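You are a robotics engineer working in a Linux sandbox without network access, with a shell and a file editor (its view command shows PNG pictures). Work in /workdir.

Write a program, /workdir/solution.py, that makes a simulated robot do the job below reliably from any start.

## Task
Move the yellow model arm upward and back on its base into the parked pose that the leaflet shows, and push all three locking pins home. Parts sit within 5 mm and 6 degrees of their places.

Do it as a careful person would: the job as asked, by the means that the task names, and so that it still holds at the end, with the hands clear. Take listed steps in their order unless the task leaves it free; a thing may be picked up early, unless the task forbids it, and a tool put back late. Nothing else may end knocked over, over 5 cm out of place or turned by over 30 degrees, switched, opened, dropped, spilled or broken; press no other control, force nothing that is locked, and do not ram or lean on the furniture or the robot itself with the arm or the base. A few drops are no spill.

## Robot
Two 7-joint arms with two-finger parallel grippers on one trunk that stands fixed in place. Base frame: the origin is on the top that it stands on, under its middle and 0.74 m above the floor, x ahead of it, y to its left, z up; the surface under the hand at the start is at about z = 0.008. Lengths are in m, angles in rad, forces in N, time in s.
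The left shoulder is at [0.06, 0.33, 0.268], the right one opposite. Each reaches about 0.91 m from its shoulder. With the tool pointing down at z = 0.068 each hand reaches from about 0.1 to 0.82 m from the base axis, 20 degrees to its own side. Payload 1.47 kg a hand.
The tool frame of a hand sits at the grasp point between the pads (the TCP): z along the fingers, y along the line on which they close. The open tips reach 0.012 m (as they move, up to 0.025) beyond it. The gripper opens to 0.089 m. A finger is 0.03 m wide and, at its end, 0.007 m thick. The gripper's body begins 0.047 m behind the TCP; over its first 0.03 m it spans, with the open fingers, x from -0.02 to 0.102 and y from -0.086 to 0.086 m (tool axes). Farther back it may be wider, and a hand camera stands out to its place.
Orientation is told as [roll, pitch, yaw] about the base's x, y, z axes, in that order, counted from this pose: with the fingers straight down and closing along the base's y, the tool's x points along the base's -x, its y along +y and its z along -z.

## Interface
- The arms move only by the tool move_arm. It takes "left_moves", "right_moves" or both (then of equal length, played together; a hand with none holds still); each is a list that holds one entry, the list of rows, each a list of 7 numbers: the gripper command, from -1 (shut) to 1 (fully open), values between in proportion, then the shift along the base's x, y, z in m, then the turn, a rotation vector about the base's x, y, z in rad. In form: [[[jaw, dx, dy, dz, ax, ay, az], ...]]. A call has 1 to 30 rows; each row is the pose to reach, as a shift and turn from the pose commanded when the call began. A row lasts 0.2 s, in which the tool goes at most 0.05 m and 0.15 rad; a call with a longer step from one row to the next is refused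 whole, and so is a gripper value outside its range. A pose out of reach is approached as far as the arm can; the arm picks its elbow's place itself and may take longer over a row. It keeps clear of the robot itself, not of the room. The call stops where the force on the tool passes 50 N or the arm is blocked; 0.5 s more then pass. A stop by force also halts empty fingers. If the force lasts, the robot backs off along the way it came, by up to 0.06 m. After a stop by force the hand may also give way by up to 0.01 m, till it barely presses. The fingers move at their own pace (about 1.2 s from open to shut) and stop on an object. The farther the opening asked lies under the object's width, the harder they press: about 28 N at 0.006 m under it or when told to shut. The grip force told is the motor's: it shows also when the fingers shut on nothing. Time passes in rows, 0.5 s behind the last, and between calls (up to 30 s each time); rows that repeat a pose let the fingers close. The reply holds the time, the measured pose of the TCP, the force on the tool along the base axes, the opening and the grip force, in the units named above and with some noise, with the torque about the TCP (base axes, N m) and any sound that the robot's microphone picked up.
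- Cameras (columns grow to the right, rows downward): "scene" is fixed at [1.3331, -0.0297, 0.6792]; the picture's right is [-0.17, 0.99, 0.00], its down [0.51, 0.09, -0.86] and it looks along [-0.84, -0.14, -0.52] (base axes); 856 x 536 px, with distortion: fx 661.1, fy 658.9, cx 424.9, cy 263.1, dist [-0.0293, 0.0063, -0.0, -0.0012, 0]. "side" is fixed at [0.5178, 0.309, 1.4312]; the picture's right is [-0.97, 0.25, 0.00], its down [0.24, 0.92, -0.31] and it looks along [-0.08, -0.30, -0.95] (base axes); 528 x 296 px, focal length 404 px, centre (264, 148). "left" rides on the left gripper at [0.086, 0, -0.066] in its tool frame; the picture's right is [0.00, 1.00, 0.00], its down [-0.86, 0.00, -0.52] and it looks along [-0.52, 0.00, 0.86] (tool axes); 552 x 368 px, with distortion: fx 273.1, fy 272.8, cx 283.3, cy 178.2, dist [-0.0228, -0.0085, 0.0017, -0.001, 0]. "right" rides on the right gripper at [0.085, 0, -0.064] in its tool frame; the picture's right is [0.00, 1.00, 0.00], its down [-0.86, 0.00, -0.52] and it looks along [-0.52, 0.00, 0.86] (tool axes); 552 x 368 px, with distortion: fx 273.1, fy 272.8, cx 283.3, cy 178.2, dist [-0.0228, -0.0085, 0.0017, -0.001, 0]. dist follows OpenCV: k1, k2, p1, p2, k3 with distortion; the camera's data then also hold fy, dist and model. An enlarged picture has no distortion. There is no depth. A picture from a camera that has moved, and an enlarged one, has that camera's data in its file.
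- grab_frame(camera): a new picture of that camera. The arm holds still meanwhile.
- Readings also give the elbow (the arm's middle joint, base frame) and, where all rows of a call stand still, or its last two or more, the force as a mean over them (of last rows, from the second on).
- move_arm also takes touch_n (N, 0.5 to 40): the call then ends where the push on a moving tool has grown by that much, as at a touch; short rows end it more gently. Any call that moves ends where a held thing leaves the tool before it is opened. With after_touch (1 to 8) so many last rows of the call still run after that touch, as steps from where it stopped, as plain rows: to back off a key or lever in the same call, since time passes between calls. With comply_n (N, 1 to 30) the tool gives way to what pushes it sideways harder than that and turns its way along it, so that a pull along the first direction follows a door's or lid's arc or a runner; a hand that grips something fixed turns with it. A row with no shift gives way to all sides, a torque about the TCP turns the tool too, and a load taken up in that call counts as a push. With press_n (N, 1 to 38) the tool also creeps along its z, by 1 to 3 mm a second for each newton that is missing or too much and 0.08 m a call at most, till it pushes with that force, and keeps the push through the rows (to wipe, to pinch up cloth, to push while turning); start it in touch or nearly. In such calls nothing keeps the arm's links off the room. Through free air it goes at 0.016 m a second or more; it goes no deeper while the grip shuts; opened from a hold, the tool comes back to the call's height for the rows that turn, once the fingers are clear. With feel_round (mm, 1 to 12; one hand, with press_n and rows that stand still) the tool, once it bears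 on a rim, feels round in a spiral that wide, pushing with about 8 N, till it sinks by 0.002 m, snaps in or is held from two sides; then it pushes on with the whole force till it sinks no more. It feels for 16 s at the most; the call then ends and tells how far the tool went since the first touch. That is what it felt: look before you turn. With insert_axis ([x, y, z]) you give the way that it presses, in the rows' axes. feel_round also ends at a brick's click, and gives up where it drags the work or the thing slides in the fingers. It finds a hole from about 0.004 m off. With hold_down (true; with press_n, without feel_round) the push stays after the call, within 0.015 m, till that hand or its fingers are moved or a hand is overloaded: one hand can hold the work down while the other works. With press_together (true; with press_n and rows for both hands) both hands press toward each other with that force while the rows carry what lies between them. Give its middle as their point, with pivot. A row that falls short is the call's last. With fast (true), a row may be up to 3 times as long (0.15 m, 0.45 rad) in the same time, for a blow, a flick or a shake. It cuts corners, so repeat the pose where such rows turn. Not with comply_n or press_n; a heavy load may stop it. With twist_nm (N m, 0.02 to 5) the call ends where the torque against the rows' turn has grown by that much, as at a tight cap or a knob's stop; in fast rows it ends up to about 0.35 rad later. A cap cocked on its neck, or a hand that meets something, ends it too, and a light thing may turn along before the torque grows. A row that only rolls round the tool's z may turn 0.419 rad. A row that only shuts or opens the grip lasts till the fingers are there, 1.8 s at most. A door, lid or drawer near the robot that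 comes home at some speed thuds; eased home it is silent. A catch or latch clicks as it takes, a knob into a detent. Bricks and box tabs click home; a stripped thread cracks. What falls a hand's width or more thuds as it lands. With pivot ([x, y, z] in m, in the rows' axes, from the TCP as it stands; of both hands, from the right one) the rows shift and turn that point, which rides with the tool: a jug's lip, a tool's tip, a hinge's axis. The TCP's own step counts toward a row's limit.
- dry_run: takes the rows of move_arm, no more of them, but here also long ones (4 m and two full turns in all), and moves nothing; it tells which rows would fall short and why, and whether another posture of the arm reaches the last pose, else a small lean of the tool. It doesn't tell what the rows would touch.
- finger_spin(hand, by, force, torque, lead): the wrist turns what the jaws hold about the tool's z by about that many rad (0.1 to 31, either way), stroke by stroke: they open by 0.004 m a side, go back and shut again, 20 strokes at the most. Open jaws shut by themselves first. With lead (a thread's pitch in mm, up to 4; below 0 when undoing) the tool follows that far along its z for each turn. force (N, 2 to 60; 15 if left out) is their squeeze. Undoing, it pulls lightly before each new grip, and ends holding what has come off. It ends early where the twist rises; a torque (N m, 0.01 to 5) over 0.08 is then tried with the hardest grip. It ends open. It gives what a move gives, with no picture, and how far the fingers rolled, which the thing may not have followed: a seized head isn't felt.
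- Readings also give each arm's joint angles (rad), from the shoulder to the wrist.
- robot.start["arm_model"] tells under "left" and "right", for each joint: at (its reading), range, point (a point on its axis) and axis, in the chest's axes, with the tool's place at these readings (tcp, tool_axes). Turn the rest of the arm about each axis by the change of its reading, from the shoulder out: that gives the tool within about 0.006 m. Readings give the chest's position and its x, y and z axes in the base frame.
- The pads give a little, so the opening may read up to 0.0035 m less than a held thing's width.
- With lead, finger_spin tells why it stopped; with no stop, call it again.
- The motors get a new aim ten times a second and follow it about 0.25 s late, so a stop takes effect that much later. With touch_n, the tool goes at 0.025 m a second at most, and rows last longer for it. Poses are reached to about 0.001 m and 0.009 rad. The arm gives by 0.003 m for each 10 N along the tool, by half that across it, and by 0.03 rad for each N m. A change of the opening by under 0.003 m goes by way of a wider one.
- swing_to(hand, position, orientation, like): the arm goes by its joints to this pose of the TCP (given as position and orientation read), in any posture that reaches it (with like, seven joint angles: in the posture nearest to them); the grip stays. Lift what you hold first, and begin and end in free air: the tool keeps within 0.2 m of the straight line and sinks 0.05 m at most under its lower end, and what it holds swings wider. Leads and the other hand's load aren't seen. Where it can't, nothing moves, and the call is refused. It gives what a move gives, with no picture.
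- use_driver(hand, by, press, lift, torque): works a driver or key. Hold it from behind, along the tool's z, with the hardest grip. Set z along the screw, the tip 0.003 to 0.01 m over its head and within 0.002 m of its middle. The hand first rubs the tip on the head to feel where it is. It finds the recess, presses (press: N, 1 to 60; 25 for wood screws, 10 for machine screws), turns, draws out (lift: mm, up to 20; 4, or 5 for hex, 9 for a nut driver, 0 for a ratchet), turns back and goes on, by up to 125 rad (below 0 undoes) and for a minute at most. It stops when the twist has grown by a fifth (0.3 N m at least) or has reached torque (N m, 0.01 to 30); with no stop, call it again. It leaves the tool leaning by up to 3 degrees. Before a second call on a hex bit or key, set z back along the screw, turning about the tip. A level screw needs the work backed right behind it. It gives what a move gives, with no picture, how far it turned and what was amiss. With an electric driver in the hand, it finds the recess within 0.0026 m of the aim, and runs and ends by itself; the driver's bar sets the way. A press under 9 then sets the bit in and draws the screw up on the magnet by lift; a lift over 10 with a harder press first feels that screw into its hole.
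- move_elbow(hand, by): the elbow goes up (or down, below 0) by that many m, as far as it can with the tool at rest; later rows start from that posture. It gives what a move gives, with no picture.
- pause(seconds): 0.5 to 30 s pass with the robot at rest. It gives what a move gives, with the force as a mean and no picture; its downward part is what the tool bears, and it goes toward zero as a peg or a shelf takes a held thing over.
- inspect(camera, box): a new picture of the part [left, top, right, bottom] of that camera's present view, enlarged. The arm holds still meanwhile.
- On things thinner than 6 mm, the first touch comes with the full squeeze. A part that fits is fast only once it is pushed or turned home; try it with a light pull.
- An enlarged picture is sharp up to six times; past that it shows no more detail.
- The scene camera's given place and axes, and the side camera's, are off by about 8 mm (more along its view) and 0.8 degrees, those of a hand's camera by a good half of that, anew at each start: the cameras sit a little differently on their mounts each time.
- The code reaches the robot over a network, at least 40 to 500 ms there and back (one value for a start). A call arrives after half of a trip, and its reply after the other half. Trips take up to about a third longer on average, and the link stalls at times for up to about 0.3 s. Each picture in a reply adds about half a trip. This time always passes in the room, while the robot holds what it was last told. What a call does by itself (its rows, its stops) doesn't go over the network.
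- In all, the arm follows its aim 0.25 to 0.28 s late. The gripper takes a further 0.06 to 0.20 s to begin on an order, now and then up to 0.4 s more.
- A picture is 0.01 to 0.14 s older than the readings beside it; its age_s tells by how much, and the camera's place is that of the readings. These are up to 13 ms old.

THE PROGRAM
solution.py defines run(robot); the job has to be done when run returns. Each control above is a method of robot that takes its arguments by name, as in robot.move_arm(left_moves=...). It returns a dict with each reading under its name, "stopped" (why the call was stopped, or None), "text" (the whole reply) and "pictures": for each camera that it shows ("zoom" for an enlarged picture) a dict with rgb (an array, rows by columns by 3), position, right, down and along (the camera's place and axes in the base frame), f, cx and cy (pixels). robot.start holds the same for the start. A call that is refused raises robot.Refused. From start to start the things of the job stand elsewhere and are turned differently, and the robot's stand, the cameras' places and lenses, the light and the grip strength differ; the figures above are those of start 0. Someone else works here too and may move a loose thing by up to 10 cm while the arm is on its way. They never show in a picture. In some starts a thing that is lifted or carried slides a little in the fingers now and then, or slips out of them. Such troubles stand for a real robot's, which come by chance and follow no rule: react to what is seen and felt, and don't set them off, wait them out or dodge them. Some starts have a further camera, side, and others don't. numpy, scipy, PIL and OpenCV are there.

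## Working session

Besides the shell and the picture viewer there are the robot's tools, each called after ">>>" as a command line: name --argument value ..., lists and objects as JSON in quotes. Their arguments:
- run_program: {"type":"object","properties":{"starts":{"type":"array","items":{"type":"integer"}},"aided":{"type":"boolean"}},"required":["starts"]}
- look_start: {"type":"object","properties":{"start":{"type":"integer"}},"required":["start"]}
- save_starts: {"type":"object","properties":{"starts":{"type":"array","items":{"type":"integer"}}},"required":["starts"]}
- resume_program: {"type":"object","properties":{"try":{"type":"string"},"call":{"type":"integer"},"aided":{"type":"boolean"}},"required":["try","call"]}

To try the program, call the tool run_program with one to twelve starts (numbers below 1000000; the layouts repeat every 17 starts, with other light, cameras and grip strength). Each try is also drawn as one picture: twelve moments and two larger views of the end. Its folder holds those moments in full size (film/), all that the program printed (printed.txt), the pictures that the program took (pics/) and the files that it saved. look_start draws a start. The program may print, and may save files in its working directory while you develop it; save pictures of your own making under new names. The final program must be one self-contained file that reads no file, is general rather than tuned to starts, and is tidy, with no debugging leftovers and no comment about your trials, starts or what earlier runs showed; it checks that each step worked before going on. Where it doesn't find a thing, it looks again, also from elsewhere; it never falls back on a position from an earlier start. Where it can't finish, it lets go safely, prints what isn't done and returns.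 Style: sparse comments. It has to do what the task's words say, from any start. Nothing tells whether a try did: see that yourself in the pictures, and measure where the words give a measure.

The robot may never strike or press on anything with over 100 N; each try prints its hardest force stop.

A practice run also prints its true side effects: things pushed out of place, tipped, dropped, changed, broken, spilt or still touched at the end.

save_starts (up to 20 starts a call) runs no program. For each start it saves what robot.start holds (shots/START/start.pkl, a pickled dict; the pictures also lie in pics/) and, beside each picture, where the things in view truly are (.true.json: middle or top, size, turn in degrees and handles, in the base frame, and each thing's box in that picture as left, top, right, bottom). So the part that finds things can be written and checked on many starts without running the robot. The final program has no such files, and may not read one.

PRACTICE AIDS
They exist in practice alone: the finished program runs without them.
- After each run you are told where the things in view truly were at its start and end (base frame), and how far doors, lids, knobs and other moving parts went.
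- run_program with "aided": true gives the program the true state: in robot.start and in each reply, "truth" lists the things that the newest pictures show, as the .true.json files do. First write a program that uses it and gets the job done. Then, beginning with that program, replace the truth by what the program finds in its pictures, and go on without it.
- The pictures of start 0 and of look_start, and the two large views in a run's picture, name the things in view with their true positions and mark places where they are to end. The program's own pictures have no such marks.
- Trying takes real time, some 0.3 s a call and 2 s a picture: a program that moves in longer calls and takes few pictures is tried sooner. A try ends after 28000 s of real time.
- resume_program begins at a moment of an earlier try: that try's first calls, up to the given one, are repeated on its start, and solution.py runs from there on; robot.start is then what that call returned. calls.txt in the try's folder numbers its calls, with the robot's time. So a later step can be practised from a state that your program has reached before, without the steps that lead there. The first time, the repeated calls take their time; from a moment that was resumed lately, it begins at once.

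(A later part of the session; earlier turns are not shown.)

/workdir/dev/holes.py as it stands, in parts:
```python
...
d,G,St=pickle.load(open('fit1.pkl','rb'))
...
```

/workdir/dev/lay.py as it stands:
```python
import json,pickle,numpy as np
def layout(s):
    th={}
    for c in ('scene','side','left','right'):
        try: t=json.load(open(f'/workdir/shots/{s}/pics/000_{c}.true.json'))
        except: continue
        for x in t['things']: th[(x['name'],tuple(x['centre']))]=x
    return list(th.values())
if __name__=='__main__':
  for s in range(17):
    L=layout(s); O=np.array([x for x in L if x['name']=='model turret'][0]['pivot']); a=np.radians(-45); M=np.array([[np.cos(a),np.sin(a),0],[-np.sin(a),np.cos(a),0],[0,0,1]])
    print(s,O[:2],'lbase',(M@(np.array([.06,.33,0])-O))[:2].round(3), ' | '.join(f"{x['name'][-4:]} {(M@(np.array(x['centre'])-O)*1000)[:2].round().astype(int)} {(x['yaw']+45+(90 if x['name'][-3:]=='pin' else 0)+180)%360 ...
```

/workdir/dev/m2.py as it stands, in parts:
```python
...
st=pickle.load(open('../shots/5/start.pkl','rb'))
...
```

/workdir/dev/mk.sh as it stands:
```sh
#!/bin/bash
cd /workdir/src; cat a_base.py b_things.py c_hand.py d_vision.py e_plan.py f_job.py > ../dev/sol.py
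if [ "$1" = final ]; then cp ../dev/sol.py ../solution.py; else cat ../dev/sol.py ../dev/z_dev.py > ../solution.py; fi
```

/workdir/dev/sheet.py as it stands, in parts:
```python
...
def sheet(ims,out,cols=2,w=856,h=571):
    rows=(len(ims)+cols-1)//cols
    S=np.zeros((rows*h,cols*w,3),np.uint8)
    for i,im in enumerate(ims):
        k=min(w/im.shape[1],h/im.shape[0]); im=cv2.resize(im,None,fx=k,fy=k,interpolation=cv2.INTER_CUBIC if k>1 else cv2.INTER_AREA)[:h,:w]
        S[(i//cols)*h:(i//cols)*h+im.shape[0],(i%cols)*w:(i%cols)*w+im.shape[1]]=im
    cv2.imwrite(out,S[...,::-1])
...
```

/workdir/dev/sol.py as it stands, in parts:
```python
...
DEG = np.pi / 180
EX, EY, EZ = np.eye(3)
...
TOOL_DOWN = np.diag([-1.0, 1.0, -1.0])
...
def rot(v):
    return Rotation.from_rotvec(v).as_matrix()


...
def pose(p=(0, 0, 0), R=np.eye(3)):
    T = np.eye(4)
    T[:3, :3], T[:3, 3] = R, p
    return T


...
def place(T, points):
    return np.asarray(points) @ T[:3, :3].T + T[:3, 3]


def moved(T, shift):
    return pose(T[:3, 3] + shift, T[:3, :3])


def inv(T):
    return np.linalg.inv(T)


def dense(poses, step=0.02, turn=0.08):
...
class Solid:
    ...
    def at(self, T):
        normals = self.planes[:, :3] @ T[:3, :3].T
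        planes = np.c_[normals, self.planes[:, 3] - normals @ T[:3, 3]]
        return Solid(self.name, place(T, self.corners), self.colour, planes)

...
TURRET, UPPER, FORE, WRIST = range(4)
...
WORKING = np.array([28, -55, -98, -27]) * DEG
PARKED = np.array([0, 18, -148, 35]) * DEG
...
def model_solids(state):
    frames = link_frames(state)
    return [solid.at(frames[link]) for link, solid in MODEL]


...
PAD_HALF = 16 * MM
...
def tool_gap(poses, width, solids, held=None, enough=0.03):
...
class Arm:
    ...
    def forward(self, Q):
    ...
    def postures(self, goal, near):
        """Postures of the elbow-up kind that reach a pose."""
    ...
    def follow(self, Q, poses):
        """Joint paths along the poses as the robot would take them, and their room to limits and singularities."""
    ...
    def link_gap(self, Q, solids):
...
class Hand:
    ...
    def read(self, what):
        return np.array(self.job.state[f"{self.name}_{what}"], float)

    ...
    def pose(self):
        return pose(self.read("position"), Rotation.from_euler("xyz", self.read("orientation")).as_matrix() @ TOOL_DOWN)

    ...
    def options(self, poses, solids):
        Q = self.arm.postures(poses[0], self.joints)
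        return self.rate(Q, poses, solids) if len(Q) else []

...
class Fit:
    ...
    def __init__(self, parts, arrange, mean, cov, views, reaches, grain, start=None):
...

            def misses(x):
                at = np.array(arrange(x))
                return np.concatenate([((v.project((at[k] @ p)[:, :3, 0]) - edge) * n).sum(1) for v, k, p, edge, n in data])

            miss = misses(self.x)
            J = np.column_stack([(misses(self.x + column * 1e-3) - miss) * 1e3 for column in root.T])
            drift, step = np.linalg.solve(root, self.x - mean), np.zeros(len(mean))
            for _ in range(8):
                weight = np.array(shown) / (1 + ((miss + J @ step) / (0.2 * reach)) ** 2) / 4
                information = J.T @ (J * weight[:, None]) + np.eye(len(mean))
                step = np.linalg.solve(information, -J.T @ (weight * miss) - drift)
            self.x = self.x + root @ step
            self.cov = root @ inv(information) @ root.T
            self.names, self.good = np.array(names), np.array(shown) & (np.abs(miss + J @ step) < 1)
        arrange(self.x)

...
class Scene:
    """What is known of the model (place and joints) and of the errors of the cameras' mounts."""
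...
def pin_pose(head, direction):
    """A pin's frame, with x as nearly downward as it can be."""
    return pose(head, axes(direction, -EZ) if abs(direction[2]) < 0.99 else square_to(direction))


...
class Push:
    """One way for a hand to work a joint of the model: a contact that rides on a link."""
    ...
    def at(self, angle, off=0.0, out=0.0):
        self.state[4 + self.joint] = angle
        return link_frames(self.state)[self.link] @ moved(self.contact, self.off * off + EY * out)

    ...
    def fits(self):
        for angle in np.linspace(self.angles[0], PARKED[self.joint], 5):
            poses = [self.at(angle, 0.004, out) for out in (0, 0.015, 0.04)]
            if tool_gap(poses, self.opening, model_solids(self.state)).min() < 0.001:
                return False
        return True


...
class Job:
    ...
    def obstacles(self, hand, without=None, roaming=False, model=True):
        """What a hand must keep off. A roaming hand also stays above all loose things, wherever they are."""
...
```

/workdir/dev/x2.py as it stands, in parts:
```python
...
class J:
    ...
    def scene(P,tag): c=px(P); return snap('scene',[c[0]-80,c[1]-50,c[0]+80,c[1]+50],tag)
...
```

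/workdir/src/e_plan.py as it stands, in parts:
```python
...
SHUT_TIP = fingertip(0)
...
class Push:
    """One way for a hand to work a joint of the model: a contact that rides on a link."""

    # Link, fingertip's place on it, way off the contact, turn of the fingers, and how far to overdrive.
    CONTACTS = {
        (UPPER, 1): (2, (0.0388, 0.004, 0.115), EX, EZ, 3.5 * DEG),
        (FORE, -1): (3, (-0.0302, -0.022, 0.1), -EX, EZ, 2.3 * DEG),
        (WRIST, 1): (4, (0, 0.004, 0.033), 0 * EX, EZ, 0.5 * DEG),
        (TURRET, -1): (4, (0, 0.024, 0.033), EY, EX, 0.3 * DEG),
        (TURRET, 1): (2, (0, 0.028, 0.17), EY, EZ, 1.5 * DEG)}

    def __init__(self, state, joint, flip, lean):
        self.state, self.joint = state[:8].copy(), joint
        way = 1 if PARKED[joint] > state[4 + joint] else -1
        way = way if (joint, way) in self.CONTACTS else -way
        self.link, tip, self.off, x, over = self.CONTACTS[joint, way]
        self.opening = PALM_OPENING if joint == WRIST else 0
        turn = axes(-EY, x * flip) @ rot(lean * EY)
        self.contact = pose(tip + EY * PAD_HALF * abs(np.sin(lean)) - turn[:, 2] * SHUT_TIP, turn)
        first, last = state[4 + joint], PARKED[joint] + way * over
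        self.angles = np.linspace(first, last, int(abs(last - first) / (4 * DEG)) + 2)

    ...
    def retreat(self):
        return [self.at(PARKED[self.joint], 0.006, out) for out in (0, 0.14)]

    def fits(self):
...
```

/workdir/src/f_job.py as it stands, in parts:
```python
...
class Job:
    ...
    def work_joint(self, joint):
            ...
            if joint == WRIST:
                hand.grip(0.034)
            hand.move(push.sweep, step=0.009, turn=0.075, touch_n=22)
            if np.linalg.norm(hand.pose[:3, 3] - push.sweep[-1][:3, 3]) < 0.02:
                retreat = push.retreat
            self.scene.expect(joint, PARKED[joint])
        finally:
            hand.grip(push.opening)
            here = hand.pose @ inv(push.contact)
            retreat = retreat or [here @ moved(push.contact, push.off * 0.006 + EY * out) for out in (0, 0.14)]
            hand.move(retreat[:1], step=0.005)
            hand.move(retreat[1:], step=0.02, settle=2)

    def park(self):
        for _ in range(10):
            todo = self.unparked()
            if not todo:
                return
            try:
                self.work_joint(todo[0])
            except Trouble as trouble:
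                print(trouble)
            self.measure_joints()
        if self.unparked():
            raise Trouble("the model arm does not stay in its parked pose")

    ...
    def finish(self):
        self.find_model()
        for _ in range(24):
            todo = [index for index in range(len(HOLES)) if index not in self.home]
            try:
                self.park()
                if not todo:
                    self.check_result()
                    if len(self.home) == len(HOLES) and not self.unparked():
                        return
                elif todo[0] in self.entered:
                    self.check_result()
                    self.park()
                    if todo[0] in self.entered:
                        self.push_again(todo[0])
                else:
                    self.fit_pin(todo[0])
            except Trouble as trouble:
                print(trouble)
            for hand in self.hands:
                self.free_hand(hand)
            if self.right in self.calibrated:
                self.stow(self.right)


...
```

View /workdir/runs/011_start0/film.png

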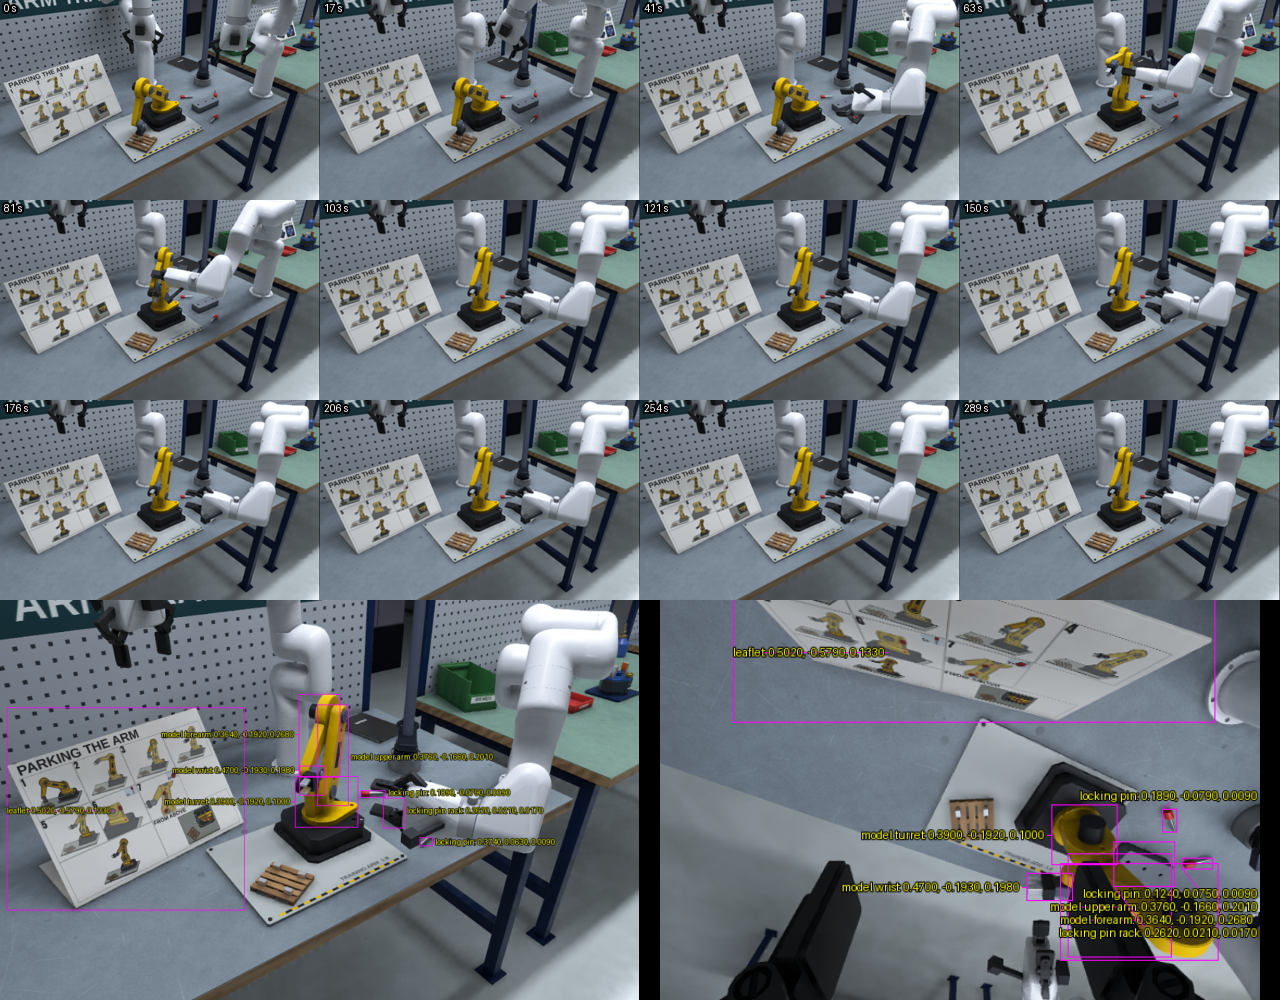

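```bash
cd /workdir/dev; cat > off.py <<'EOF'
import pickle,numpy as np,time,sys
from sol import *
from lay import layout
np.set_printoptions(precision=3,suppress=True,linewidth=200)
class R:
    class Refused(Exception): pass
    def __init__(s,n): s.start=pickle.load(open(f'/workdir/shots/{n}/start.pkl','rb'))
def setq(job,hand,q):
    T=hand.arm.forward(np.array(q)[None])[0][0]; st=job.state=dict(job.state); n=hand.name
    st[n+'_position']=T[:3,3]; st[n+'_orientation']=Rotation.from_matrix(T[:3,:3]@TOOL_DOWN).as_euler('xyz'); st[n+'_joint angles']=np.array(q); hand.aim=hand.pose
def mkjob(n,joints=PARKED):
    job=Job(R(n)); L=layout(n); O=[x for x in L if x['name']=='model turret'][0]['pivot']
    job.scene=Scene(np.r_[O[0],O[1],0,-45*DEG]); job.scene.x[4:8]=joints
    for x in L:
        if x['name']=='locking pin rack': job.rack=pose([*x['centre'][:2],0],rot(EZ*x['yaw']*DEG))
        if x['name']=='locking pin':
            a=(x['yaw']+90)*DEG; e=(90-x['tilt'])*DEG; d=np.array([np.cos(a)*np.cos(e),np.sin(a)*np.cos(e),-np.sin(e)])
            if abs(e)<.2 and x['centre'][2]>.0095: d[2]*=-1
            job.pins.append(pin_pose(np.array(x['centre'])-.022*d,d))
    setq(job,job.right,[-0.35,0.1,0,1.35,0,1.69,-2.8])
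    return job
EOF
cat > t2.py <<'EOF'
from off import *
job=mkjob(0,np.r_[29.6*DEG,PARKED[1:]]); hand=job.left
fixed = job.obstacles(hand, model=False) + model_solids(job.scene.x)[:3]
for lean in np.array([0,25,-25,40,-40])*DEG:
  for flip in (1,-1):
    push=Push(job.scene.x,TURRET,flip,lean); poses=push.approach+push.sweep+push.retreat
    T=[push.at(0,0.004,0)]
    print(round(lean/DEG),flip,push.fits(),{s.name:round(tool_gap(T,0,[s])[0]*1000,1) for s in model_solids(push.state) if tool_gap(T,0,[s])[0]<.01},tool_gap(dense(poses),0,fixed).min(),[round(c,2) for c,_,_ in hand.options(poses,fixed)[:2]])
EOF
python3 t2.py; cat m2.py | head -50
```

```text
0 1 True {'wrist': np.float64(4.5), 'palm': np.float64(4.0)} 0.03 []
0 -1 True {'wrist': np.float64(4.5), 'palm': np.float64(4.0)} 0.03 []
25 1 True {'wrist': np.float64(6.5), 'palm': np.float64(4.0)} 0.03 []
25 -1 True {'wrist': np.float64(6.5), 'palm': np.float64(4.0), 'claw': np.float64(10.0)} 0.015638818391711502 []
-25 1 True {'block': np.float64(1.5), 'wrist': np.float64(6.4), 'palm': np.float64(4.0), 'claw': np.float64(10.0)} -0.0006997356718659326 []
-25 -1 True {'wrist': np.float64(6.4), 'palm': np.float64(4.0)} 0.03 []
40 1 True {'wrist': np.float64(4.9), 'palm': np.float64(4.0), 'claw': np.float64(10.0)} 0.03 []
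40 -1 False {'plate': np.float64(-4.8), 'wrist': np.float64(4.9), 'palm': np.float64(-6.8), 'claw': np.float64(0.0)} -0.009672440544779663 []
-40 1 False {'plate': np.float64(-4.8), 'block': np.float64(-18.3), 'wrist': np.float64(4.9), 'palm': np.float64(-7.6), 'claw': np.float64(-1.6)} -0.018304103384397807 []
-40 -1 True {'wrist': np.float64(4.9), 'palm': np.float64(4.0), 'claw': np.float64(10.0)} 0.03 []
from holes import *
exec(open('xlib.py').read()); exec(open('vkin.py').read())
e=np.array([-2.9,0.8,-12.5,-7.6,-2.7,4.4,0])/1000
def ortho(pic,e,c0,ang,w,h,S,g,gam=1):
    c=Cam(pic).set(e); u=np.array([np.cos(ang),np.sin(ang),0]); v=np.array([u[1],-u[0],0])
    X,Y=np.meshgrid(np.arange(-w,w,1/S),np.arange(-h,h,1/S)); uv=c.proj(np.array(c0)+X[...,None]*u+Y[...,None]*v).astype('f')
    im=cv2.remap(pic['rgb'],uv[...,0],uv[...,1],cv2.INTER_CUBIC)
    for a in np.arange(-.3,.3,g):
        k=int(round((a+w)*S)); cv2.line(im,(k,0),(k,9999),(0,200,255),1); cv2.putText(im,'%d'%round(a*1000),(k+2,12),0,.4,(200,0,0))
        k=int(round((a+h)*S)); cv2.line(im,(0,k),(9999,k),(0,200,255),1); cv2.putText(im,'%d'%round(a*1000),(2,k-2),0,.4,(200,0,0))
    return im
l4=pickle.load(open('../runs/004_start5/log.pkl','rb')); l6=pickle.load(open('../runs/006_start5/log.pkl','rb'))
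ims=[ortho(l4[7]['pic'],e,[.277,.203,.009],np.radians(87),.045,.03,9500,.01),ortho(l4[14]['pic'],e,[.177,-.047,.034],np.radians(116),.09,.06,4750,.02)]
st=pickle.load(open('../shots/5/start.pkl','rb'))
def over(l,e,st):
    c=Cam(l['pic']).set(e); im=l['pic']['rgb'].copy()
    for h in('left','right'):
        K=VK(st,h); p,R,P,A=K.fk(np.array([l['state'][h+'_joint angles']])); P=P[0]; z=R[0][:,2]
        sp=[(P[1]+(P[2]-P[1])*t,.075) for t in(0,.33,.66,1)]+[(P[3],.075)]+[(P[3]+(P[5]-P[3])*t,.065) for t in(.25,.5,.75)]+[(P[5],.075),(P[6]-z*.097,.06),(P[6]-z*.04,.058)]
        for q,r in sp:
            if (q-c.c)@c.R[:,2]>.1: cv2.circle(im,tuple(c.proj(q).astype(int)),int(r*c.f[0]/((q-c.c)@c.R[:,2])),(255,0,0),1,cv2.LINE_AA)
    for q,r in [((0,0,0),.05),((0,0,.1),.03),((-.1,0,.5),.025),((-.05,0,.3),.025),((.06,0,.09),.02),((-.1,0,.09),.02)]:
        q=np.array(q); cv2.circle(im,tuple(c.proj(q).astype(int)),int(r*c.f[0]/((q-c.c)@c.R[:,2])),(0,255,0),1,cv2.LINE_AA)
    return im
ims+=[over(l4[17],e,st),over(l6[12],e,st)]
for s in (12,14):
    st=pickle.load(open(f'../shots/{s}/start.pkl','rb')); ims.append(over(dict(pic=st['pictures']['scene'],state=st),np.zeros(6),st))
sheet(ims,'../pics/s.png',2,856,560)
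```

```bash
cd /workdir/dev; cat >> t2.py <<'EOF'
print()
for lean,flip in ((0,1),(0,-1),(25,1),(-25,-1),(40,1),(-40,-1)):
    push=Push(job.scene.x,TURRET,flip,lean*DEG); poses=push.approach+push.sweep+push.retreat
    Q=hand.arm.postures(poses[0],hand.joints); paths,room=hand.arm.follow(Q,dense(poses,.035,.15))
    free=hand.arm.link_gap(paths.reshape(-1,7),fixed).reshape(len(Q),-1)
    print(lean,flip,len(Q),place(inv(job.model),poses[-1][:3,3]))
    for i in np.argsort(-room)[:3]: print('  ',room[i].round(2),free[i].min().round(3),free[i].argmin(),len(free[i]),paths[i,0].round(2),paths[i,-1].round(2))
EOF
python3 t2.py | tail -26; grep -n "turret\|TURRET" ../runs/007_start5/printed.txt | head; ls ../runs/007_start5; cat e5.py
```

```text
-40 -1 True {'wrist': np.float64(4.9), 'palm': np.float64(4.0), 'claw': np.float64(10.0)} 0.03 []

0 1 19 [0.088 0.194 0.197]
   -1.0 0.003 0 18 [ 1.33  1.72 -1.49  1.89 -3.    2.41  1.62] [ 0.38  1.6  -1.32  0.19 -3.49  2.16  1.47]
   -1.0 0.06 0 18 [-0.13  0.74  0.56  1.79  1.36  1.26  0.8 ] [0.18 1.5  0.84 0.45 0.59 1.83 1.45]
   -1.0 -0.048 6 18 [-0.14  1.64  1.41  0.9  -3.   -1.08 -1.68] [ 0.54  1.74 -0.77  0.19 -1.61 -1.88 -2.54]
0 -1 18 [0.088 0.194 0.197]
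   -1.0 -0.072 17 18 [ 0.53  0.67 -0.26  1.79  1.72  1.66 -2.35] [-0.2   2.47  0.28 -0.62  2.39  1.88 -0.78]
   -1.0 0.003 0 18 [ 1.33  1.72 -1.49  1.89 -3.    2.41 -1.52] [ 0.38  1.6  -1.32  0.19 -3.49  2.16 -1.67]
   -1.0 -0.102 16 18 [ 0.19  1.27  0.24  1.01 -1.75 -1.43  0.97] [ 0.34  1.53  0.36  0.64 -1.94 -1.63  1.18]
25 1 19 [0.088 0.199 0.207]
   -1.0 0.06 0 18 [-0.13  0.57  0.65  1.79  1.    1.02  1.16] [ 0.44  1.6   0.92 -0.16  0.12  2.07  1.54]
   -1.0 -0.074 16 18 [ 0.2   1.13  0.32  0.85 -2.25 -1.29 -1.76] [ 0.34  1.03 -0.4  -0.09 -1.99 -1.65 -2.2 ]
   -1.0 -0.049 6 18 [ 0.22  1.13  0.27  0.85 -2.2  -1.3  -1.78] [ 0.72  2.1  -2.4   1.15 -2.61 -3.62 -4.48]
-25 -1 16 [0.088 0.199 0.207]
   -1.0 0.06 0 18 [ 0.63  0.5  -0.3   1.76  1.37  1.35 -2.1 ] [ 0.19  1.44  0.87  0.37  0.15  1.81 -1.61]
   -1.0 -0.067 11 18 [ 0.22  1.13  0.26  0.85 -2.2  -1.31  1.36] [-0.59  1.06 -0.32  0.96 -1.19 -2.49  1.41]
   -1.0 0.06 0 18 [-0.16  0.58  0.69  1.79  0.97  1.   -1.97] [-0.79  0.41  1.55  1.37 -0.12  0.83 -1.95]
40 1 15 [0.089 0.199 0.212]
   -1.0 -0.09 17 18 [-0.09  0.52  0.68  1.74  0.69  0.96  1.43] [ 1.24  2.24  0.7  -0.53 -0.15  2.78  1.65]
   -1.0 -0.028 17 18 [ 0.58  0.44 -0.15  1.7   1.05  1.18  1.26] [ 0.53  2.21  1.2  -0.58 -0.32  2.84  2.38]
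   -1.0 0.06 0 18 [ 0.76  0.46 -0.38  1.69  1.14  1.25  1.23] [-0.76  0.28  1.31  1.37 -0.03  0.78  1.09]
-40 -1 15 [0.089 0.199 0.212]
   -1.0 0.06 0 18 [ 0.69  0.45 -0.29  1.7   1.1   1.22 -1.9 ] [ 0.3   1.28  0.82  0.2  -0.03  1.98 -1.63]
   -1.0 0.06 0 18 [-0.4   0.72  1.1   1.77  0.31  0.83 -1.48] [ 0.23  1.3   0.89  0.5  -0.06  1.76 -1.6 ]
   -1.0 -0.085 17 18 [-0.1   0.52  0.68  1.74  0.69  0.96 -1.71] [ 1.26  2.26  0.76 -0.57 -0.39  2.8  -1.39]
5:{'wrist': -27.3, 'forearm': -109.9, 'upper arm': 18.3, 'turret': 30.0}
8:{'wrist': -27.4, 'forearm': -130.7, 'upper arm': 18.3, 'turret': 30.0}
12:{'wrist': -27.4, 'forearm': -147.3, 'upper arm': 18.3, 'turret': 30.0}
18:{'wrist': -27.5, 'upper arm': 18.3, 'forearm': -148.3, 'turret': 33.1}
21:{'wrist': -27.0, 'upper arm': 18.3, 'turret': 33.1, 'forearm': -148.1}
24:{'wrist': -9.8, 'upper arm': 18.3, 'turret': 32.8, 'forearm': -148.0}
29:{'wrist': 30.0, 'upper arm': 18.3, 'turret': 32.5, 'forearm': -148.1}
32:{'wrist': 34.8, 'upper arm': 18.3, 'turret': 32.4, 'forearm': -148.1}
35:{'wrist': 35.3, 'upper arm': 18.3, 'turret': 32.4, 'forearm': -147.2}
36:turret 27 F [-1.   2.7  0. ] T [-0.04  0.03 -0.04] lag [0.9 1.6 0.6] 0.0 []
calls.txt
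film
film.png
log.pkl
pics
printed.txt
solution.py
def run(robot):
    print(robot.start.keys())
    x=X(robot); ez=np.array([0,0,1.])
    def sh(tag):
        l=x.last; F=np.array(l['left_ft_force']); T=np.array(l['left_ft_torque']); p,R=x.pose('left'); M=np.array([tx,ty,ez])
        print(tag,'F',(M@F).round(1),'T',(M@T).round(2),'lag',(M@(p-x.cmd['left'][0])*1000).round(1),l['left_width'],[s for s in l['text'].split('\n') if 'ound' in s or 'stop' in s])
    O=np.array([0.3957,-0.1836,0]); a=np.radians(-15); tx=np.array([np.cos(a),np.sin(a),0]); ty=np.cross(ez,tx)
    def link(a): a=np.radians(a); return -np.sin(a)*tx+np.cos(a)*ez, np.cos(a)*tx+np.sin(a)*ez
    def truth(): return {t['name'][6:]:t['now'] for t in robot.grab_frame(camera='scene')['truth'] if 'now' in t}
    S=O+ez*.128; E=S+link(18.2)[0]*.17
    def pose(a,gap=0,out=0):
        u,n=link(a); return E+u*.10-n*(.0167+.010+gap)+ty*(-.022+.024+out),frame(-ty,-u)
    x.path('left',[pose(-80,.008,.09),pose(-80,.008,.06),pose(-80,.008)],step=.02); sh('in')
    for a in (-84,-90,-100,-110,-120,-126,-128,-130,-131,-132,-133,-134):
        x.path('left',[pose(a)]*1,step=.008); sh(f'fore {a}')
        if a in(-90,-110,-128): print(truth())
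        if np.linalg.norm(x.last['left_ft_force'])>13: break
    x.snap('scene',None,'fore')
    x.path('left',[pose(a,.006),pose(a,.006,.07)],step=.02); t=truth(); print(t)
    E=S+link(t['upper arm'])[0]*.17; af=t['upper arm']+t['forearm']; W=E+link(af)[0]*.14
    def pose(a,gap=0,out=0):
        u,n=link(a); return W+u*.054+n*(.0135+.010+gap)+ty*(.004+.024+out),frame(-ty,-u)
    def pose(a,gap=0,out=0):
        u,n=link(a); return W+u*.033+ty*(.004+.024+out),frame(-ty,-u)
    a0=af+t['wrist']
    x.path('left',[pose(a0,0,.05)],jaw=.15); x.path('left',[pose(a0,0,.05),pose(a0)],step=.015); sh('in')
    x.snap('scene',None,'wrist')
    x.grip('left',-.24); sh('grip'); print(truth())
    for a in (-150,-140,-130,-120,-110,-100,-97,-95,-93,-91):
        x.path('left',[pose(a)]*1,step=.008,astep=.08); sh(f'wrist {a}')
        if a in(-140,-100,-95): print(truth())
        if np.linalg.norm(x.last['left_ft_torque'])>.6: break
    x.grip('left',.15); x.path('left',[pose(a,0,.05)],step=.015); t=truth(); print(t)
    x.grip('left',-1)
    def pose(a,gap=0):
        a=np.radians(a-45); ux=np.array([np.cos(a),np.sin(a),0]); uy=np.cross(ez,ux)
        return O+ux*.087+uy*(.024+.024+gap)+ez*.197,frame(-uy*.866-ez*.5,ez) if 0 else frame(-uy,ez)
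    x.path('left',[pose(t['turret'],.02)]); 
    for a in (27,22,15,8,4,2,1,0):
        x.path('left',[pose(a)]*1,step=.006); sh(f'turret {a}')
        if a in(22,4,2,1,0): print(truth())
    x.path('left',[pose(0,.05)]); print(truth())
    x.snap('scene',[180,100,480,430],'end')
    x.save()
```

```bash
cd /workdir; python3 - <<'EOF'
import re
p='src/e_plan.py'; s=open(p).read()
s=s.replace("(TURRET, -1): (4, (0, 0.024, 0.033), EY, EX, 0.3 * DEG)","(TURRET, -1): (4, (0, 0.024, 0.033), EY, EZ, 0.3 * DEG)")
s=s.replace("""        self.contact = pose(tip + EY * PAD_HALF * abs(np.sin(lean)) - turn[:, 2] * SHUT_TIP, turn)
""","""        corner = np.array([-PAD_HALF * np.sign(turn[1, 0].round(6)), 0, SHUT_TIP])
        self.contact = pose(tip - turn @ corner, turn)
""")
s=s.replace("""        return [self.at(PARKED[self.joint], 0.006, out) for out in (0, 0.14)]
""","""        return self.away_from(self.at(PARKED[self.joint]))

    def away_from(self, tool):
        near, far = (tool @ inv(self.contact) @ moved(self.contact, self.off * 0.006 + EY * out) for out in (0, 0.05))
        return [near, far, far @ pose(-0.06 * EZ)]
""")
open(p,'w').write(s)
p='src/f_job.py'; s=open(p).read()
s=s.replace("""            here = hand.pose @ inv(push.contact)
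            retreat = retreat or [here @ moved(push.contact, push.off * 0.006 + EY * out) for out in (0, 0.14)]
""","""            retreat = retreat or push.away_from(hand.pose)
""")
s=s.replace("for _ in range(24):","for _ in range(8):").replace("for _ in range(10):\n            todo","for _ in range(6):\n            todo")
open(p,'w').write(s)
EOF
dev/mk.sh; cd dev; cat > t2.py <<'EOF'
from off import *
for n in (0,5):
  for joint,js in ((UPPER,WORKING/DEG),(FORE,(29.6,18,-98,-27)),(WRIST,(32,18,-148,-27)),(TURRET,(32,18,-148,35)),(TURRET,(-5,18,-148,35)),(UPPER,(0,12,-148,35)),(FORE,(0,18,-140,35)),(WRIST,(0,18,-148,20))):
    job=mkjob(n,np.array(js)*DEG); hand=job.left
    fixed = job.obstacles(hand, model=False) + model_solids(job.scene.x)[:3]
    out=[]
    for lean in np.array([0,25,-25,40,-40])*DEG:
      for flip in (1,-1):
        push=Push(job.scene.x,joint,flip,lean); poses=push.approach+push.sweep+push.retreat
        if push.fits() and tool_gap(dense(poses),push.opening,fixed).min()>.004: out+=[(round(lean/DEG),flip,round(float(c),2)) for c,_,_ in hand.options(poses,fixed)[:1]]
    print(n,joint,js,out)
EOF
python3 t2.py
```

```text
0 1 [ 28. -55. -98. -27.] [(0, 1, 0.43), (0, -1, 0.45), (25, 1, 0.92), (25, -1, 0.48), (-25, 1, 0.33), (-25, -1, 0.83)]
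0 2 (29.6, 18, -98, -27) [(0, 1, 0.26), (0, -1, 0.93), (25, 1, 0.25), (-25, 1, 0.32)]
0 3 (32, 18, -148, -27) [(0, 1, 0.34), (0, -1, 1.27), (25, 1, 0.34), (-25, 1, 1.24), (40, 1, 0.35)]
0 0 (32, 18, -148, 35) [(25, 1, 0.28), (-25, -1, 0.44), (40, 1, 0.3), (-40, -1, 0.46)]
0 0 (-5, 18, -148, 35) [(0, 1, 0.25), (0, -1, 0.4), (25, 1, 0.32), (25, -1, 0.37), (-25, 1, 0.21), (-25, -1, 0.47), (40, 1, 0.75), (40, -1, 0.33), (-40, 1, 0.17), (-40, -1, 0.92)]
0 1 (0, 12, -148, 35) [(0, 1, 0.26), (0, -1, 0.43), (25, 1, 1.19), (25, -1, 0.37), (-25, 1, 0.21), (-25, -1, 1.34), (40, -1, 0.36), (-40, 1, 0.2)]
0 2 (0, 18, -140, 35) [(0, 1, 0.39), (0, -1, 0.74), (25, 1, 0.31)]
0 3 (0, 18, -148, 20) [(25, 1, 0.34), (-25, -1, 0.55), (40, 1, 0.34)]
5 1 [ 28. -55. -98. -27.] [(0, 1, 0.42), (0, -1, 0.44), (25, 1, 0.92), (25, -1, 0.48), (-25, 1, 0.32), (-25, -1, 0.83)]
5 2 (29.6, 18, -98, -27) [(0, 1, 0.25), (0, -1, 0.93), (25, 1, 0.26), (-25, 1, 0.31)]
5 3 (32, 18, -148, -27) [(0, 1, 0.34), (0, -1, 1.27), (25, 1, 0.35), (-25, 1, 1.24), (40, 1, 0.36)]
5 0 (32, 18, -148, 35) [(25, 1, 0.29), (-25, -1, 0.45), (40, 1, 0.31), (-40, -1, 0.47)]
5 0 (-5, 18, -148, 35) [(0, 1, 0.25), (0, -1, 0.4), (25, 1, 0.32), (25, -1, 0.37), (-25, 1, 0.2), (-25, -1, 0.46), (40, 1, 0.75), (40, -1, 0.32), (-40, 1, 0.16), (-40, -1, 0.91)]
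5 1 (0, 12, -148, 35) [(0, 1, 0.26), (0, -1, 0.42), (25, 1, 1.16), (25, -1, 0.37), (-25, 1, 0.21), (-25, -1, 1.31), (40, -1, 0.35), (-40, 1, 0.2)]
5 2 (0, 18, -140, 35) [(0, 1, 0.38), (0, -1, 0.73), (25, 1, 0.31)]
5 3 (0, 18, -148, 20) [(25, 1, 0.34), (-25, -1, 0.55), (40, 1, 0.34)]
```

>>> run_program --starts '[0]' --aided true

```text
start 0: the program ran to its end; ended at 243 s after 185 calls; force stops 2, the hardest at 50 N; side effects: ma rack is still touched; ma pin2 is still touched; picture: runs/012_start0/film.png
truly, at the start (base frame, m): locking pin middle [0.124, 0.075, 0.009], turned 90.0 degrees; locking pin middle [0.189, -0.079, 0.009], turned 14.0 degrees; locking pin middle [0.374, 0.063, 0.009], turned -119.0 degrees; model upper arm middle [0.46, -0.19, 0.172], turned to -55.0 degrees (shut -55.0, open 18.0); model forearm middle [0.538, -0.245, 0.196], turned to -98.0 degrees (shut -148.0, open -60.0); model turret middle [0.39, -0.192, 0.1], turned to 28.0 degrees (shut -40.0, open 60.0); locking pin rack middle [0.262, 0.021, 0.017], turned 135.0 degrees; model wrist middle [0.593, -0.233, 0.08], turned to -27.0 degrees (shut -50.0, open 35.0); leaflet middle [0.502, -0.579, 0.133], turned 146.0 degrees
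truly, at the end (base frame, m): locking pin middle [0.124, 0.075, 0.009], turned 90.0 degrees; locking pin middle [0.189, -0.079, 0.009], turned 14.0 degrees; locking pin middle [0.257, 0.012, 0.042], turned 47.0 degrees; locking pin rack middle [0.262, 0.021, 0.017], turned 135.0 degrees; model turret middle [0.387, -0.188, 0.1], turned to 0.0 degrees (shut -40.0, open 60.0); model upper arm middle [0.388, -0.158, 0.201], turned to 18.3 degrees (shut -55.0, open 18.0); model forearm middle [0.364, -0.175, 0.268], turned to -148.3 degrees (shut -148.0, open -60.0); model wrist middle [0.456, -0.228, 0.198], turned to 34.7 degrees (shut -50.0, open 35.0); leaflet middle [0.502, -0.579, 0.133], turned 146.0 degrees
truly, parts that move: model upper arm turns from -55 (shut) to 18 (open) degrees: -55 at the start, -55 to 18.3 on the way, 18.3 at the end; model forearm turns from -148 (shut) to -60 (open) degrees: -98 at the start, -148.3 to -98 on the way, -148.3 at the end; model turret turns from -40 (shut) to 60 (open) degrees: 28 at the start, 0 to 29.7 on the way, 0 at the end; model wrist turns from -50 (shut) to 35 (open) degrees: -27 at the start, -27.2 to 34.9 on the way, 34.7 at the end
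eadings are from after the stop); the commanded pose is now the measured one []
[184 240s cpu0.0] lay_down left FAIL 
[184 240s cpu3.4] shift_pin 0 FAIL 
the left hand was stopped: stopped in row 14 (left hand): the force on the tool passed its limit at 50 N (the readings are from after the stop); the commanded pose is now the measured one
   # 185 stopped in row 14 (left hand): the force on the tool passed its limit at 50 N (the readings are from after the stop); the commanded pose is now the measured one []
[185 243s cpu0.0] lay_down left FAIL 
Traceback (most recent call last):
  File "solution.py", line 1689, in run
    try: _run(rec)
         ~~~~^^^^^
  File "solution.py", line 1613, in run
    job.finish()
    ~~~~~~~~~~^^
  File "solution.py", line 1606, in finish
    self.free_hand(hand)
    ~~~~~~~~~~~~~~^^^^^^
  File "solution.py", line 1466, in free_hand
    return self.lay_down(hand, plan[2], plan[3])
           ~~~~~~~~~~~~~^^^^^^^^^^^^^^^^^^^^^^^^
  File "solution.py", line 1635, in g
    r=f(self,*a,**k); ok=''; return r
  File "solution.py", line 1453, in lay_down
    hand.go(route + [moved(tool, 0.015 * EZ)], step=0.02)
    ~~~~~~~^^^^^^^^^^^^^^^^^^^^^^^^^^^^^^^^^^^^^^^^^^^^^^
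  File "solution.py", line 431, in go
    raise Trouble(f"the {self.name} hand was stopped: {stopped}")
<run_path>.Trouble: the left hand was stopped: stopped in row 14 (left hand): the force on the tool passed its limit at 50 N (the readings are from after the stop); the commanded pose is now the measured one
Traceback (most recent call last):
  File "solution.py", line 1689, in run
    try: _run(rec)
         ~~~~^^^^^
  File "solution.py", line 1613, in run
    job.finish()
    ~~~~~~~~~~^^
  File "solution.py", line 1606, in finish
    self.free_hand(hand)
    ~~~~~~~~~~~~~~^^^^^^
  File "solution.py", line 1466, in free_hand
    return self.lay_down(hand, plan[2], plan[3])
           ~~~~~~~~~~~~~^^^^^^^^^^^^^^^^^^^^^^^^
  File "solution.py", line 1635, in g
    r=f(self,*a,**k); ok=''; return r
  File "solution.py", line 1453, in lay_down
    hand.go(route + [moved(tool, 0.015 * EZ)], step=0.02)
    ~~~~~~~^^^^^^^^^^^^^^^^^^^^^^^^^^^^^^^^^^^^^^^^^^^^^^
  File "solution.py", line 431, in go
    raise Trouble(f"the {self.name} hand was stopped: {stopped}")
<run_path>.Trouble: the left hand was stopped: stopped in row 14 (left hand): the force on the tool passed its limit at 50 N (the readings are from after the stop); the commanded pose is now the measured one
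```

```bash
cd /workdir; head -60 runs/012_start0/printed.txt | cut -c1-200; cd dev; python3 - <<'EOF'
import pickle
L=pickle.load(open('../runs/012_start0/log.pkl','rb'))
print([(i,l['tag'],l['cam'],l['n']) for i,l in enumerate(L)])
EOF
cat sheet.py
```

```text
[31 43s cpu6.9] find_model  [ 395.8 -183.3   -0.9] [314.9  27.8 -55.  -97.9 -26.7] sd [1.4 2.3 2.3] left [ 0.9  1.2 -2.1 -0.9 -1.6 -9.1]
   guarded 6 ok short 0.6 F [ 0.8 -0.3 -0.2]
   guarded 22 ok short 6.0 F [10.7 -7.7  0.1]
[38 66s cpu0.1] work_joint 1  
[40 66s cpu0.3] measure_joints  [ 29.5  18.1 -97.8 -26.9] [29.7, 18.3, -98.2, -27.1] [ 395.8 -183.3   -0.9]
   guarded 6 ok short 1.0 F [0.3 0.7 0. ]
   guarded 22 ok short 4.0 F [2.1 0.5 6.2]
[47 82s cpu0.1] work_joint 2  
[49 82s cpu0.3] measure_joints  [  29.8   18.3 -148.2  -26.6] [29.7, 18.3, -148.3, -27.2] [ 395.8 -183.3   -0.9]
   guarded 6 ok short 0.4 F [ 0.2  0.2 -0.9]
   guarded 22 ok short 0.9 F [ 2.6 -0.9 -1.4]
[58 99s cpu0.1] work_joint 3  
[60 99s cpu0.3] measure_joints  [  29.6   18.2 -148.2   35.5] [29.7, 18.3, -148.3, 34.9] [ 395.7 -183.3   -0.9]
   guarded 6 ok short 0.6 F [-0.1  0.1  0. ]
   guarded 22 ok short 1.6 F [0.7 0.2 0.4]
[67 112s cpu0.2] work_joint 0  
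[69 112s cpu0.3] measure_joints  [   0.    18.2 -148.2   34.9] [0.0, 18.3, -148.3, 34.7] [ 395.7 -183.3   -0.9]
   fit_pin worth 0.63
[75 118s cpu0.1] measure_pin left  [-211.7  153.3    8.5] h16 r1 err [-0.1  1.2 -1.1] tilt 89.4/90 yaw -0.1
   fit_pin worth 0.76
[76 118s cpu0.1] measure_pin left  [-202.7  -84.     7.6] h148 r1 err [-1.1  1.3 -2. ] tilt 89.2/90 yaw -0.6
   fit_pin worth 0.41
   fit_pin worth 0.39
[77 118s cpu0.2] measure_pin left  [-361.1    6.5    8.6] h-132 r1 err [-0.8  0.8 -0.8] tilt 88.8/90 yaw 2.8
[77 118s cpu0.5] scan left  pins 3 rack None
[77 118s cpu0.7] plan_insertion 0  cost 1.43 tilt 15 roll 0 open 0.032 psi 60
[77 118s cpu2.3] plan_insertion 0  cost 3.69 tilt 25 roll 0 open 0.032 psi 90
[77 118s cpu0.4] plan_insertion 0  cost 1.54 tilt 25 roll 0 open 0.032 psi 90
   fit_pin worth 0.46
   fit_pin worth 0.43
[84 130s cpu0.2] measure_pin left  [-212.1  152.3    8.4] h14 r-0 err [-1.5  0.1 -1.6] tilt 89.7/90 yaw -2.0
[84 130s cpu0.3] scan left  pins 3 rack None
   guarded 5 ok short 0.7 F [0.2 0.4 0.3]
   guarded 5 STOP short 1.2 F [0.3 0.4 0.6]
[91 141s cpu0.3] pick left FAIL 
the fingers did not close on the pin
   fit_pin worth 0.76
[97 147s cpu0.1] measure_pin left  [-293.8  142.7    8.2] h5 r-4 err [ 0.9  1.4 -2.1] tilt 86.4/83 yaw -3.0
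[97 147s cpu0.2] scan left  pins 3 rack None
[97 147s cpu0.4] plan_insertion 0  cost 1.54 tilt 25 roll 0 open 0.032 psi 90
[97 147s cpu1.0] plan_insertion 0  cost 1.53 tilt 15 roll 0 open 0.026 psi 90
[97 147s cpu0.8] plan_insertion 0  cost 3.29 tilt 15 roll 0 open 0.032 psi 60
   fit_pin worth 0.67
[103 156s cpu0.1] measure_pin left  [-295.6  141.6    8.6] h6 r-1 err [-0.8  2.1 -0.8] tilt 88.5/83 yaw -2.1
[103 156s cpu0.2] scan left  pins 2 rack None
[103 156s cpu0.2] pick left  False w 0.0259
   fit_pin worth 0.75
[108 162s cpu0.1] measure_pin left  [-202.4  -83.6    7.5] h148 r1 err [-0.6  1.3 -2.1] tilt 89.3/90 yaw -0.6
[108 162s cpu0.2] scan left  pins 3 rack None
[108 162s cpu0.4] plan_insertion 0  cost 1.54 tilt 25 roll 0 open 0.032 psi 90
[108 162s cpu0.8] plan_insertion 0  None
[108 162s cpu1.4] plan_insertion 0  cost 3.70 tilt 25 roll 0 open 0.032 psi 90
   fit_pin worth 0.41
   fit_pin worth 0.27
[114 169s cpu0.2] measure_pin left  [-359.7    6.4    9. ] h-132 r-0 err [ 0.1 -0.3 -0.9] tilt 90.0/90 yaw 3.0
   fit_pin worth 0.74
[115 169s cpu0.2] measure_pin left  [-199.7  -84.7    6.5] h149 r4 err [ 0.4 -1.4 -1.8] tilt 85.8/90 yaw -0.3
[115 169s cpu0.4] scan left  pins 3 rack None
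   DRY left hand would fall short: row 9, 10, 11, 12, 13, 14, 15 (row 9: joint 2, 7 at its end (1 is at the shoulder); short by 0.007 m and 1.204 rad; another posture of the arm reaches the last pose)
[116 169s cpu0.5] pick left  False w 0.0321
[(0, 'look_at_model', 'left', 12), (1, 'look_at_model', 'left', 19), (2, 'look_at_model', 'left', 24), (3, 'look_at_model', 'left', 29), (4, 'look_at_model', 'scene', 30), (5, 'look_at_model', 'side', 31), (6, 'look_at_model', 'left', 39), (7, 'look_at_model', 'scene', 40), (8, 'look_at_model', 'left', 48), (9, 'look_at_model', 'scene', 49), (10, 'look_at_model', 'left', 59), (11, 'look_at_model', 'scene', 60), (12, 'look_at_model', 'left', 68), (13, 'look_at_model', 'scene', 69), (14, 'scan', 'left', 74), (15, 'measure_pin', 'left', 75), (16, 'measure_pin', 'left', 76), (17, 'measure_pin', 'left', 77), (18, 'scan', 'left', 83), (19, 'measure_pin', 'left', 84), (20, 'scan', 'left', 96), (21, 'measure_pin', 'left', 97), (22, 'scan', 'left', 102), (23, 'measure_pin', 'left', 103), (24, 'scan', 'left', 107), (25, 'measure_pin', 'left', 108), (26, 'scan', 'left', 113), (27, 'measure_pin', 'left', 114), (28, 'measure_pin', 'left', 115), (29, 'scan', 'left', 120), (30, 'scan', 'left', 125), (31, 'measure_pin', 'left', 126), (32, 'scan', 'left', 130), (33, 'measure_pin', 'left', 131), (34, 'places', 'scene', 132), (35, 'scan', 'left', 135), (36, 'measure_pin', 'left', 136), (37, 'places', 'side', 137), (38, 'scan', 'left', 139), (39, 'measure_pin', 'left', 140), (40, 'scan', 'left', 144), (41, 'measure_pin', 'left', 145), (42, 'scan', 'left', 150), (43, 'measure_pin', 'left', 151), (44, 'scan', 'left', 156), (45, 'measure_pin', 'left', 157), (46, 'scan', 'left', 161), (47, 'measure_pin', 'left', 162), (48, 'scan', 'left', 167), (49, 'measure_pin',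 'left', 168), (50, 'scan', 'left', 172), (51, 'scan', 'left', 176), (52, 'measure_pin', 'left', 177)]
import pickle,sys,numpy as np,cv2
def sheet(ims,out,cols=2,w=856,h=571):
    rows=(len(ims)+cols-1)//cols
    S=np.zeros((rows*h,cols*w,3),np.uint8)
    for i,im in enumerate(ims):
        k=min(w/im.shape[1],h/im.shape[0]); im=cv2.resize(im,None,fx=k,fy=k,interpolation=cv2.INTER_CUBIC if k>1 else cv2.INTER_AREA)[:h,:w]
        S[(i//cols)*h:(i//cols)*h+im.shape[0],(i%cols)*w:(i%cols)*w+im.shape[1]]=im
    cv2.imwrite(out,S[...,::-1])
if __name__=='__main__':
    log=pickle.load(open(sys.argv[1],'rb'))
    if len(sys.argv)<3:
        for i,l in enumerate(log): print(i,l['tag'],l['cam'],l['box'],l['pic']['rgb'].shape,l['pic']['f'])
    else:
        sheet([log[int(i)]['pic']['rgb'] for i in sys.argv[2].split(',')],'/workdir/pics/s.png' if len(sys.argv)<4 else '/workdir/pics/'+sys.argv[3])
```

```bash
cd /workdir/dev; python3 - <<'EOF'
import pickle
from sheet import sheet
L=pickle.load(open('../runs/012_start0/log.pkl','rb'))
sheet([L[i]['pic']['rgb'] for i in (14,15,16,17,18,19,20,21,22,23,26,27)],'../pics/s.png',3,552,368)
EOF
sed -n 60,120p ../runs/012_start0/printed.txt | cut -c1-200
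```

```text
[116 169s cpu0.5] pick left  False w 0.0321
[120 173s cpu0.0] scan left  pins 3 rack None
[120 173s cpu0.8] plan_insertion 0  None
[120 173s cpu0.4] plan_insertion 0  cost 1.76 tilt 25 roll 0 open 0.026 psi 90
[120 173s cpu0.0] plan_insertion 0  None
   fit_pin worth 0.40
   fit_pin worth 0.28
[126 179s cpu0.3] measure_pin left  None
[126 179s cpu0.3] scan left  pins 2 rack None
[126 179s cpu0.3] pick left  False w 0.0261
   fit_pin worth 0.39
   fit_pin worth 0.42
[131 183s cpu0.3] measure_pin left  None
[131 183s cpu0.3] scan left  pins 2 rack None
   fit_pin worth 0.38
   fit_pin worth 0.37
[136 185s cpu0.3] measure_pin left  None
[136 185s cpu0.3] scan left  pins 2 rack None
   fit_pin worth 0.31
   fit_pin worth 0.36
[140 187s cpu0.3] measure_pin left  None
[140 187s cpu0.3] scan left  pins 2 rack None
   fit_pin worth 0.34
   fit_pin worth 0.34
[145 191s cpu0.3] measure_pin left  None
[145 191s cpu0.3] scan left  pins 2 rack None
   fit_pin worth 0.72
[151 197s cpu0.2] measure_pin left  [-360.6    5.8    8. ] h-135 r0 err [-1.   1.  -1.8] tilt 89.9/90 yaw 0.2
[151 197s cpu0.2] scan left  pins 3 rack None
[151 197s cpu0.8] plan_insertion 0  cost 4.51 tilt 15 roll 8 open 0.026 psi 60
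[151 197s cpu0.0] plan_insertion 0  None
[151 197s cpu1.1] plan_insertion 0  cost 1.85 tilt 25 roll 0 open 0.026 psi 90
   fit_pin worth 0.37
   fit_pin worth 0.22
[157 205s cpu0.3] measure_pin left  None
[157 205s cpu0.3] scan left  pins 2 rack None
[157 205s cpu0.3] pick left  False w 0.0261
   fit_pin worth 0.52
   fit_pin worth 0.43
[162 209s cpu0.3] measure_pin left  [-361.     6.3    7.8] h-135 r1 err [-0.9  1.7 -1.8] tilt 89.4/90 yaw 0.1
[162 209s cpu0.3] scan left  pins 3 rack None
[162 209s cpu0.9] plan_insertion 0  None
[162 209s cpu0.0] plan_insertion 0  None
[162 209s cpu0.7] plan_insertion 0  cost 1.98 tilt 15 roll 0 open 0.032 psi 90
   fit_pin worth 0.37
   fit_pin worth 0.49
[168 215s cpu0.3] measure_pin left  [-359.8    6.4    6.9] h-132 r-45 err [  6.5   0.1 -18.4] tilt 45.3/90 yaw 2.9
[168 215s cpu0.3] scan left  pins 3 rack None
[168 215s cpu0.3] pick left  False w 0.032
[172 219s cpu0.0] scan left  pins 3 rack None
[172 219s cpu0.9] plan_insertion 0  None
[172 219s cpu0.0] plan_insertion 0  None
[172 219s cpu0.0] plan_insertion 0  None
[172 219s cpu1.2] plan_insertion 0  None
[172 219s cpu1.9] plan_insertion 0  cost 2.55 tilt 15 roll 0 open 0.032 psi 60
[172 219s cpu0.0] calibrate left  
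   fit_pin worth 0.67
[177 228s cpu0.1] measure_pin left  [-295.   141.7    8.4] h5 r-1 err [-0.6  1.5 -1. ] tilt 88.7/83 yaw -2.9
[177 228s cpu0.2] scan left  pins 3 rack None
   guarded 5 ok short 1.0 F [0.7 0.1 0.2]
   guarded 5 ok short 1.2 F [-0.1  0.  -0.2]
```

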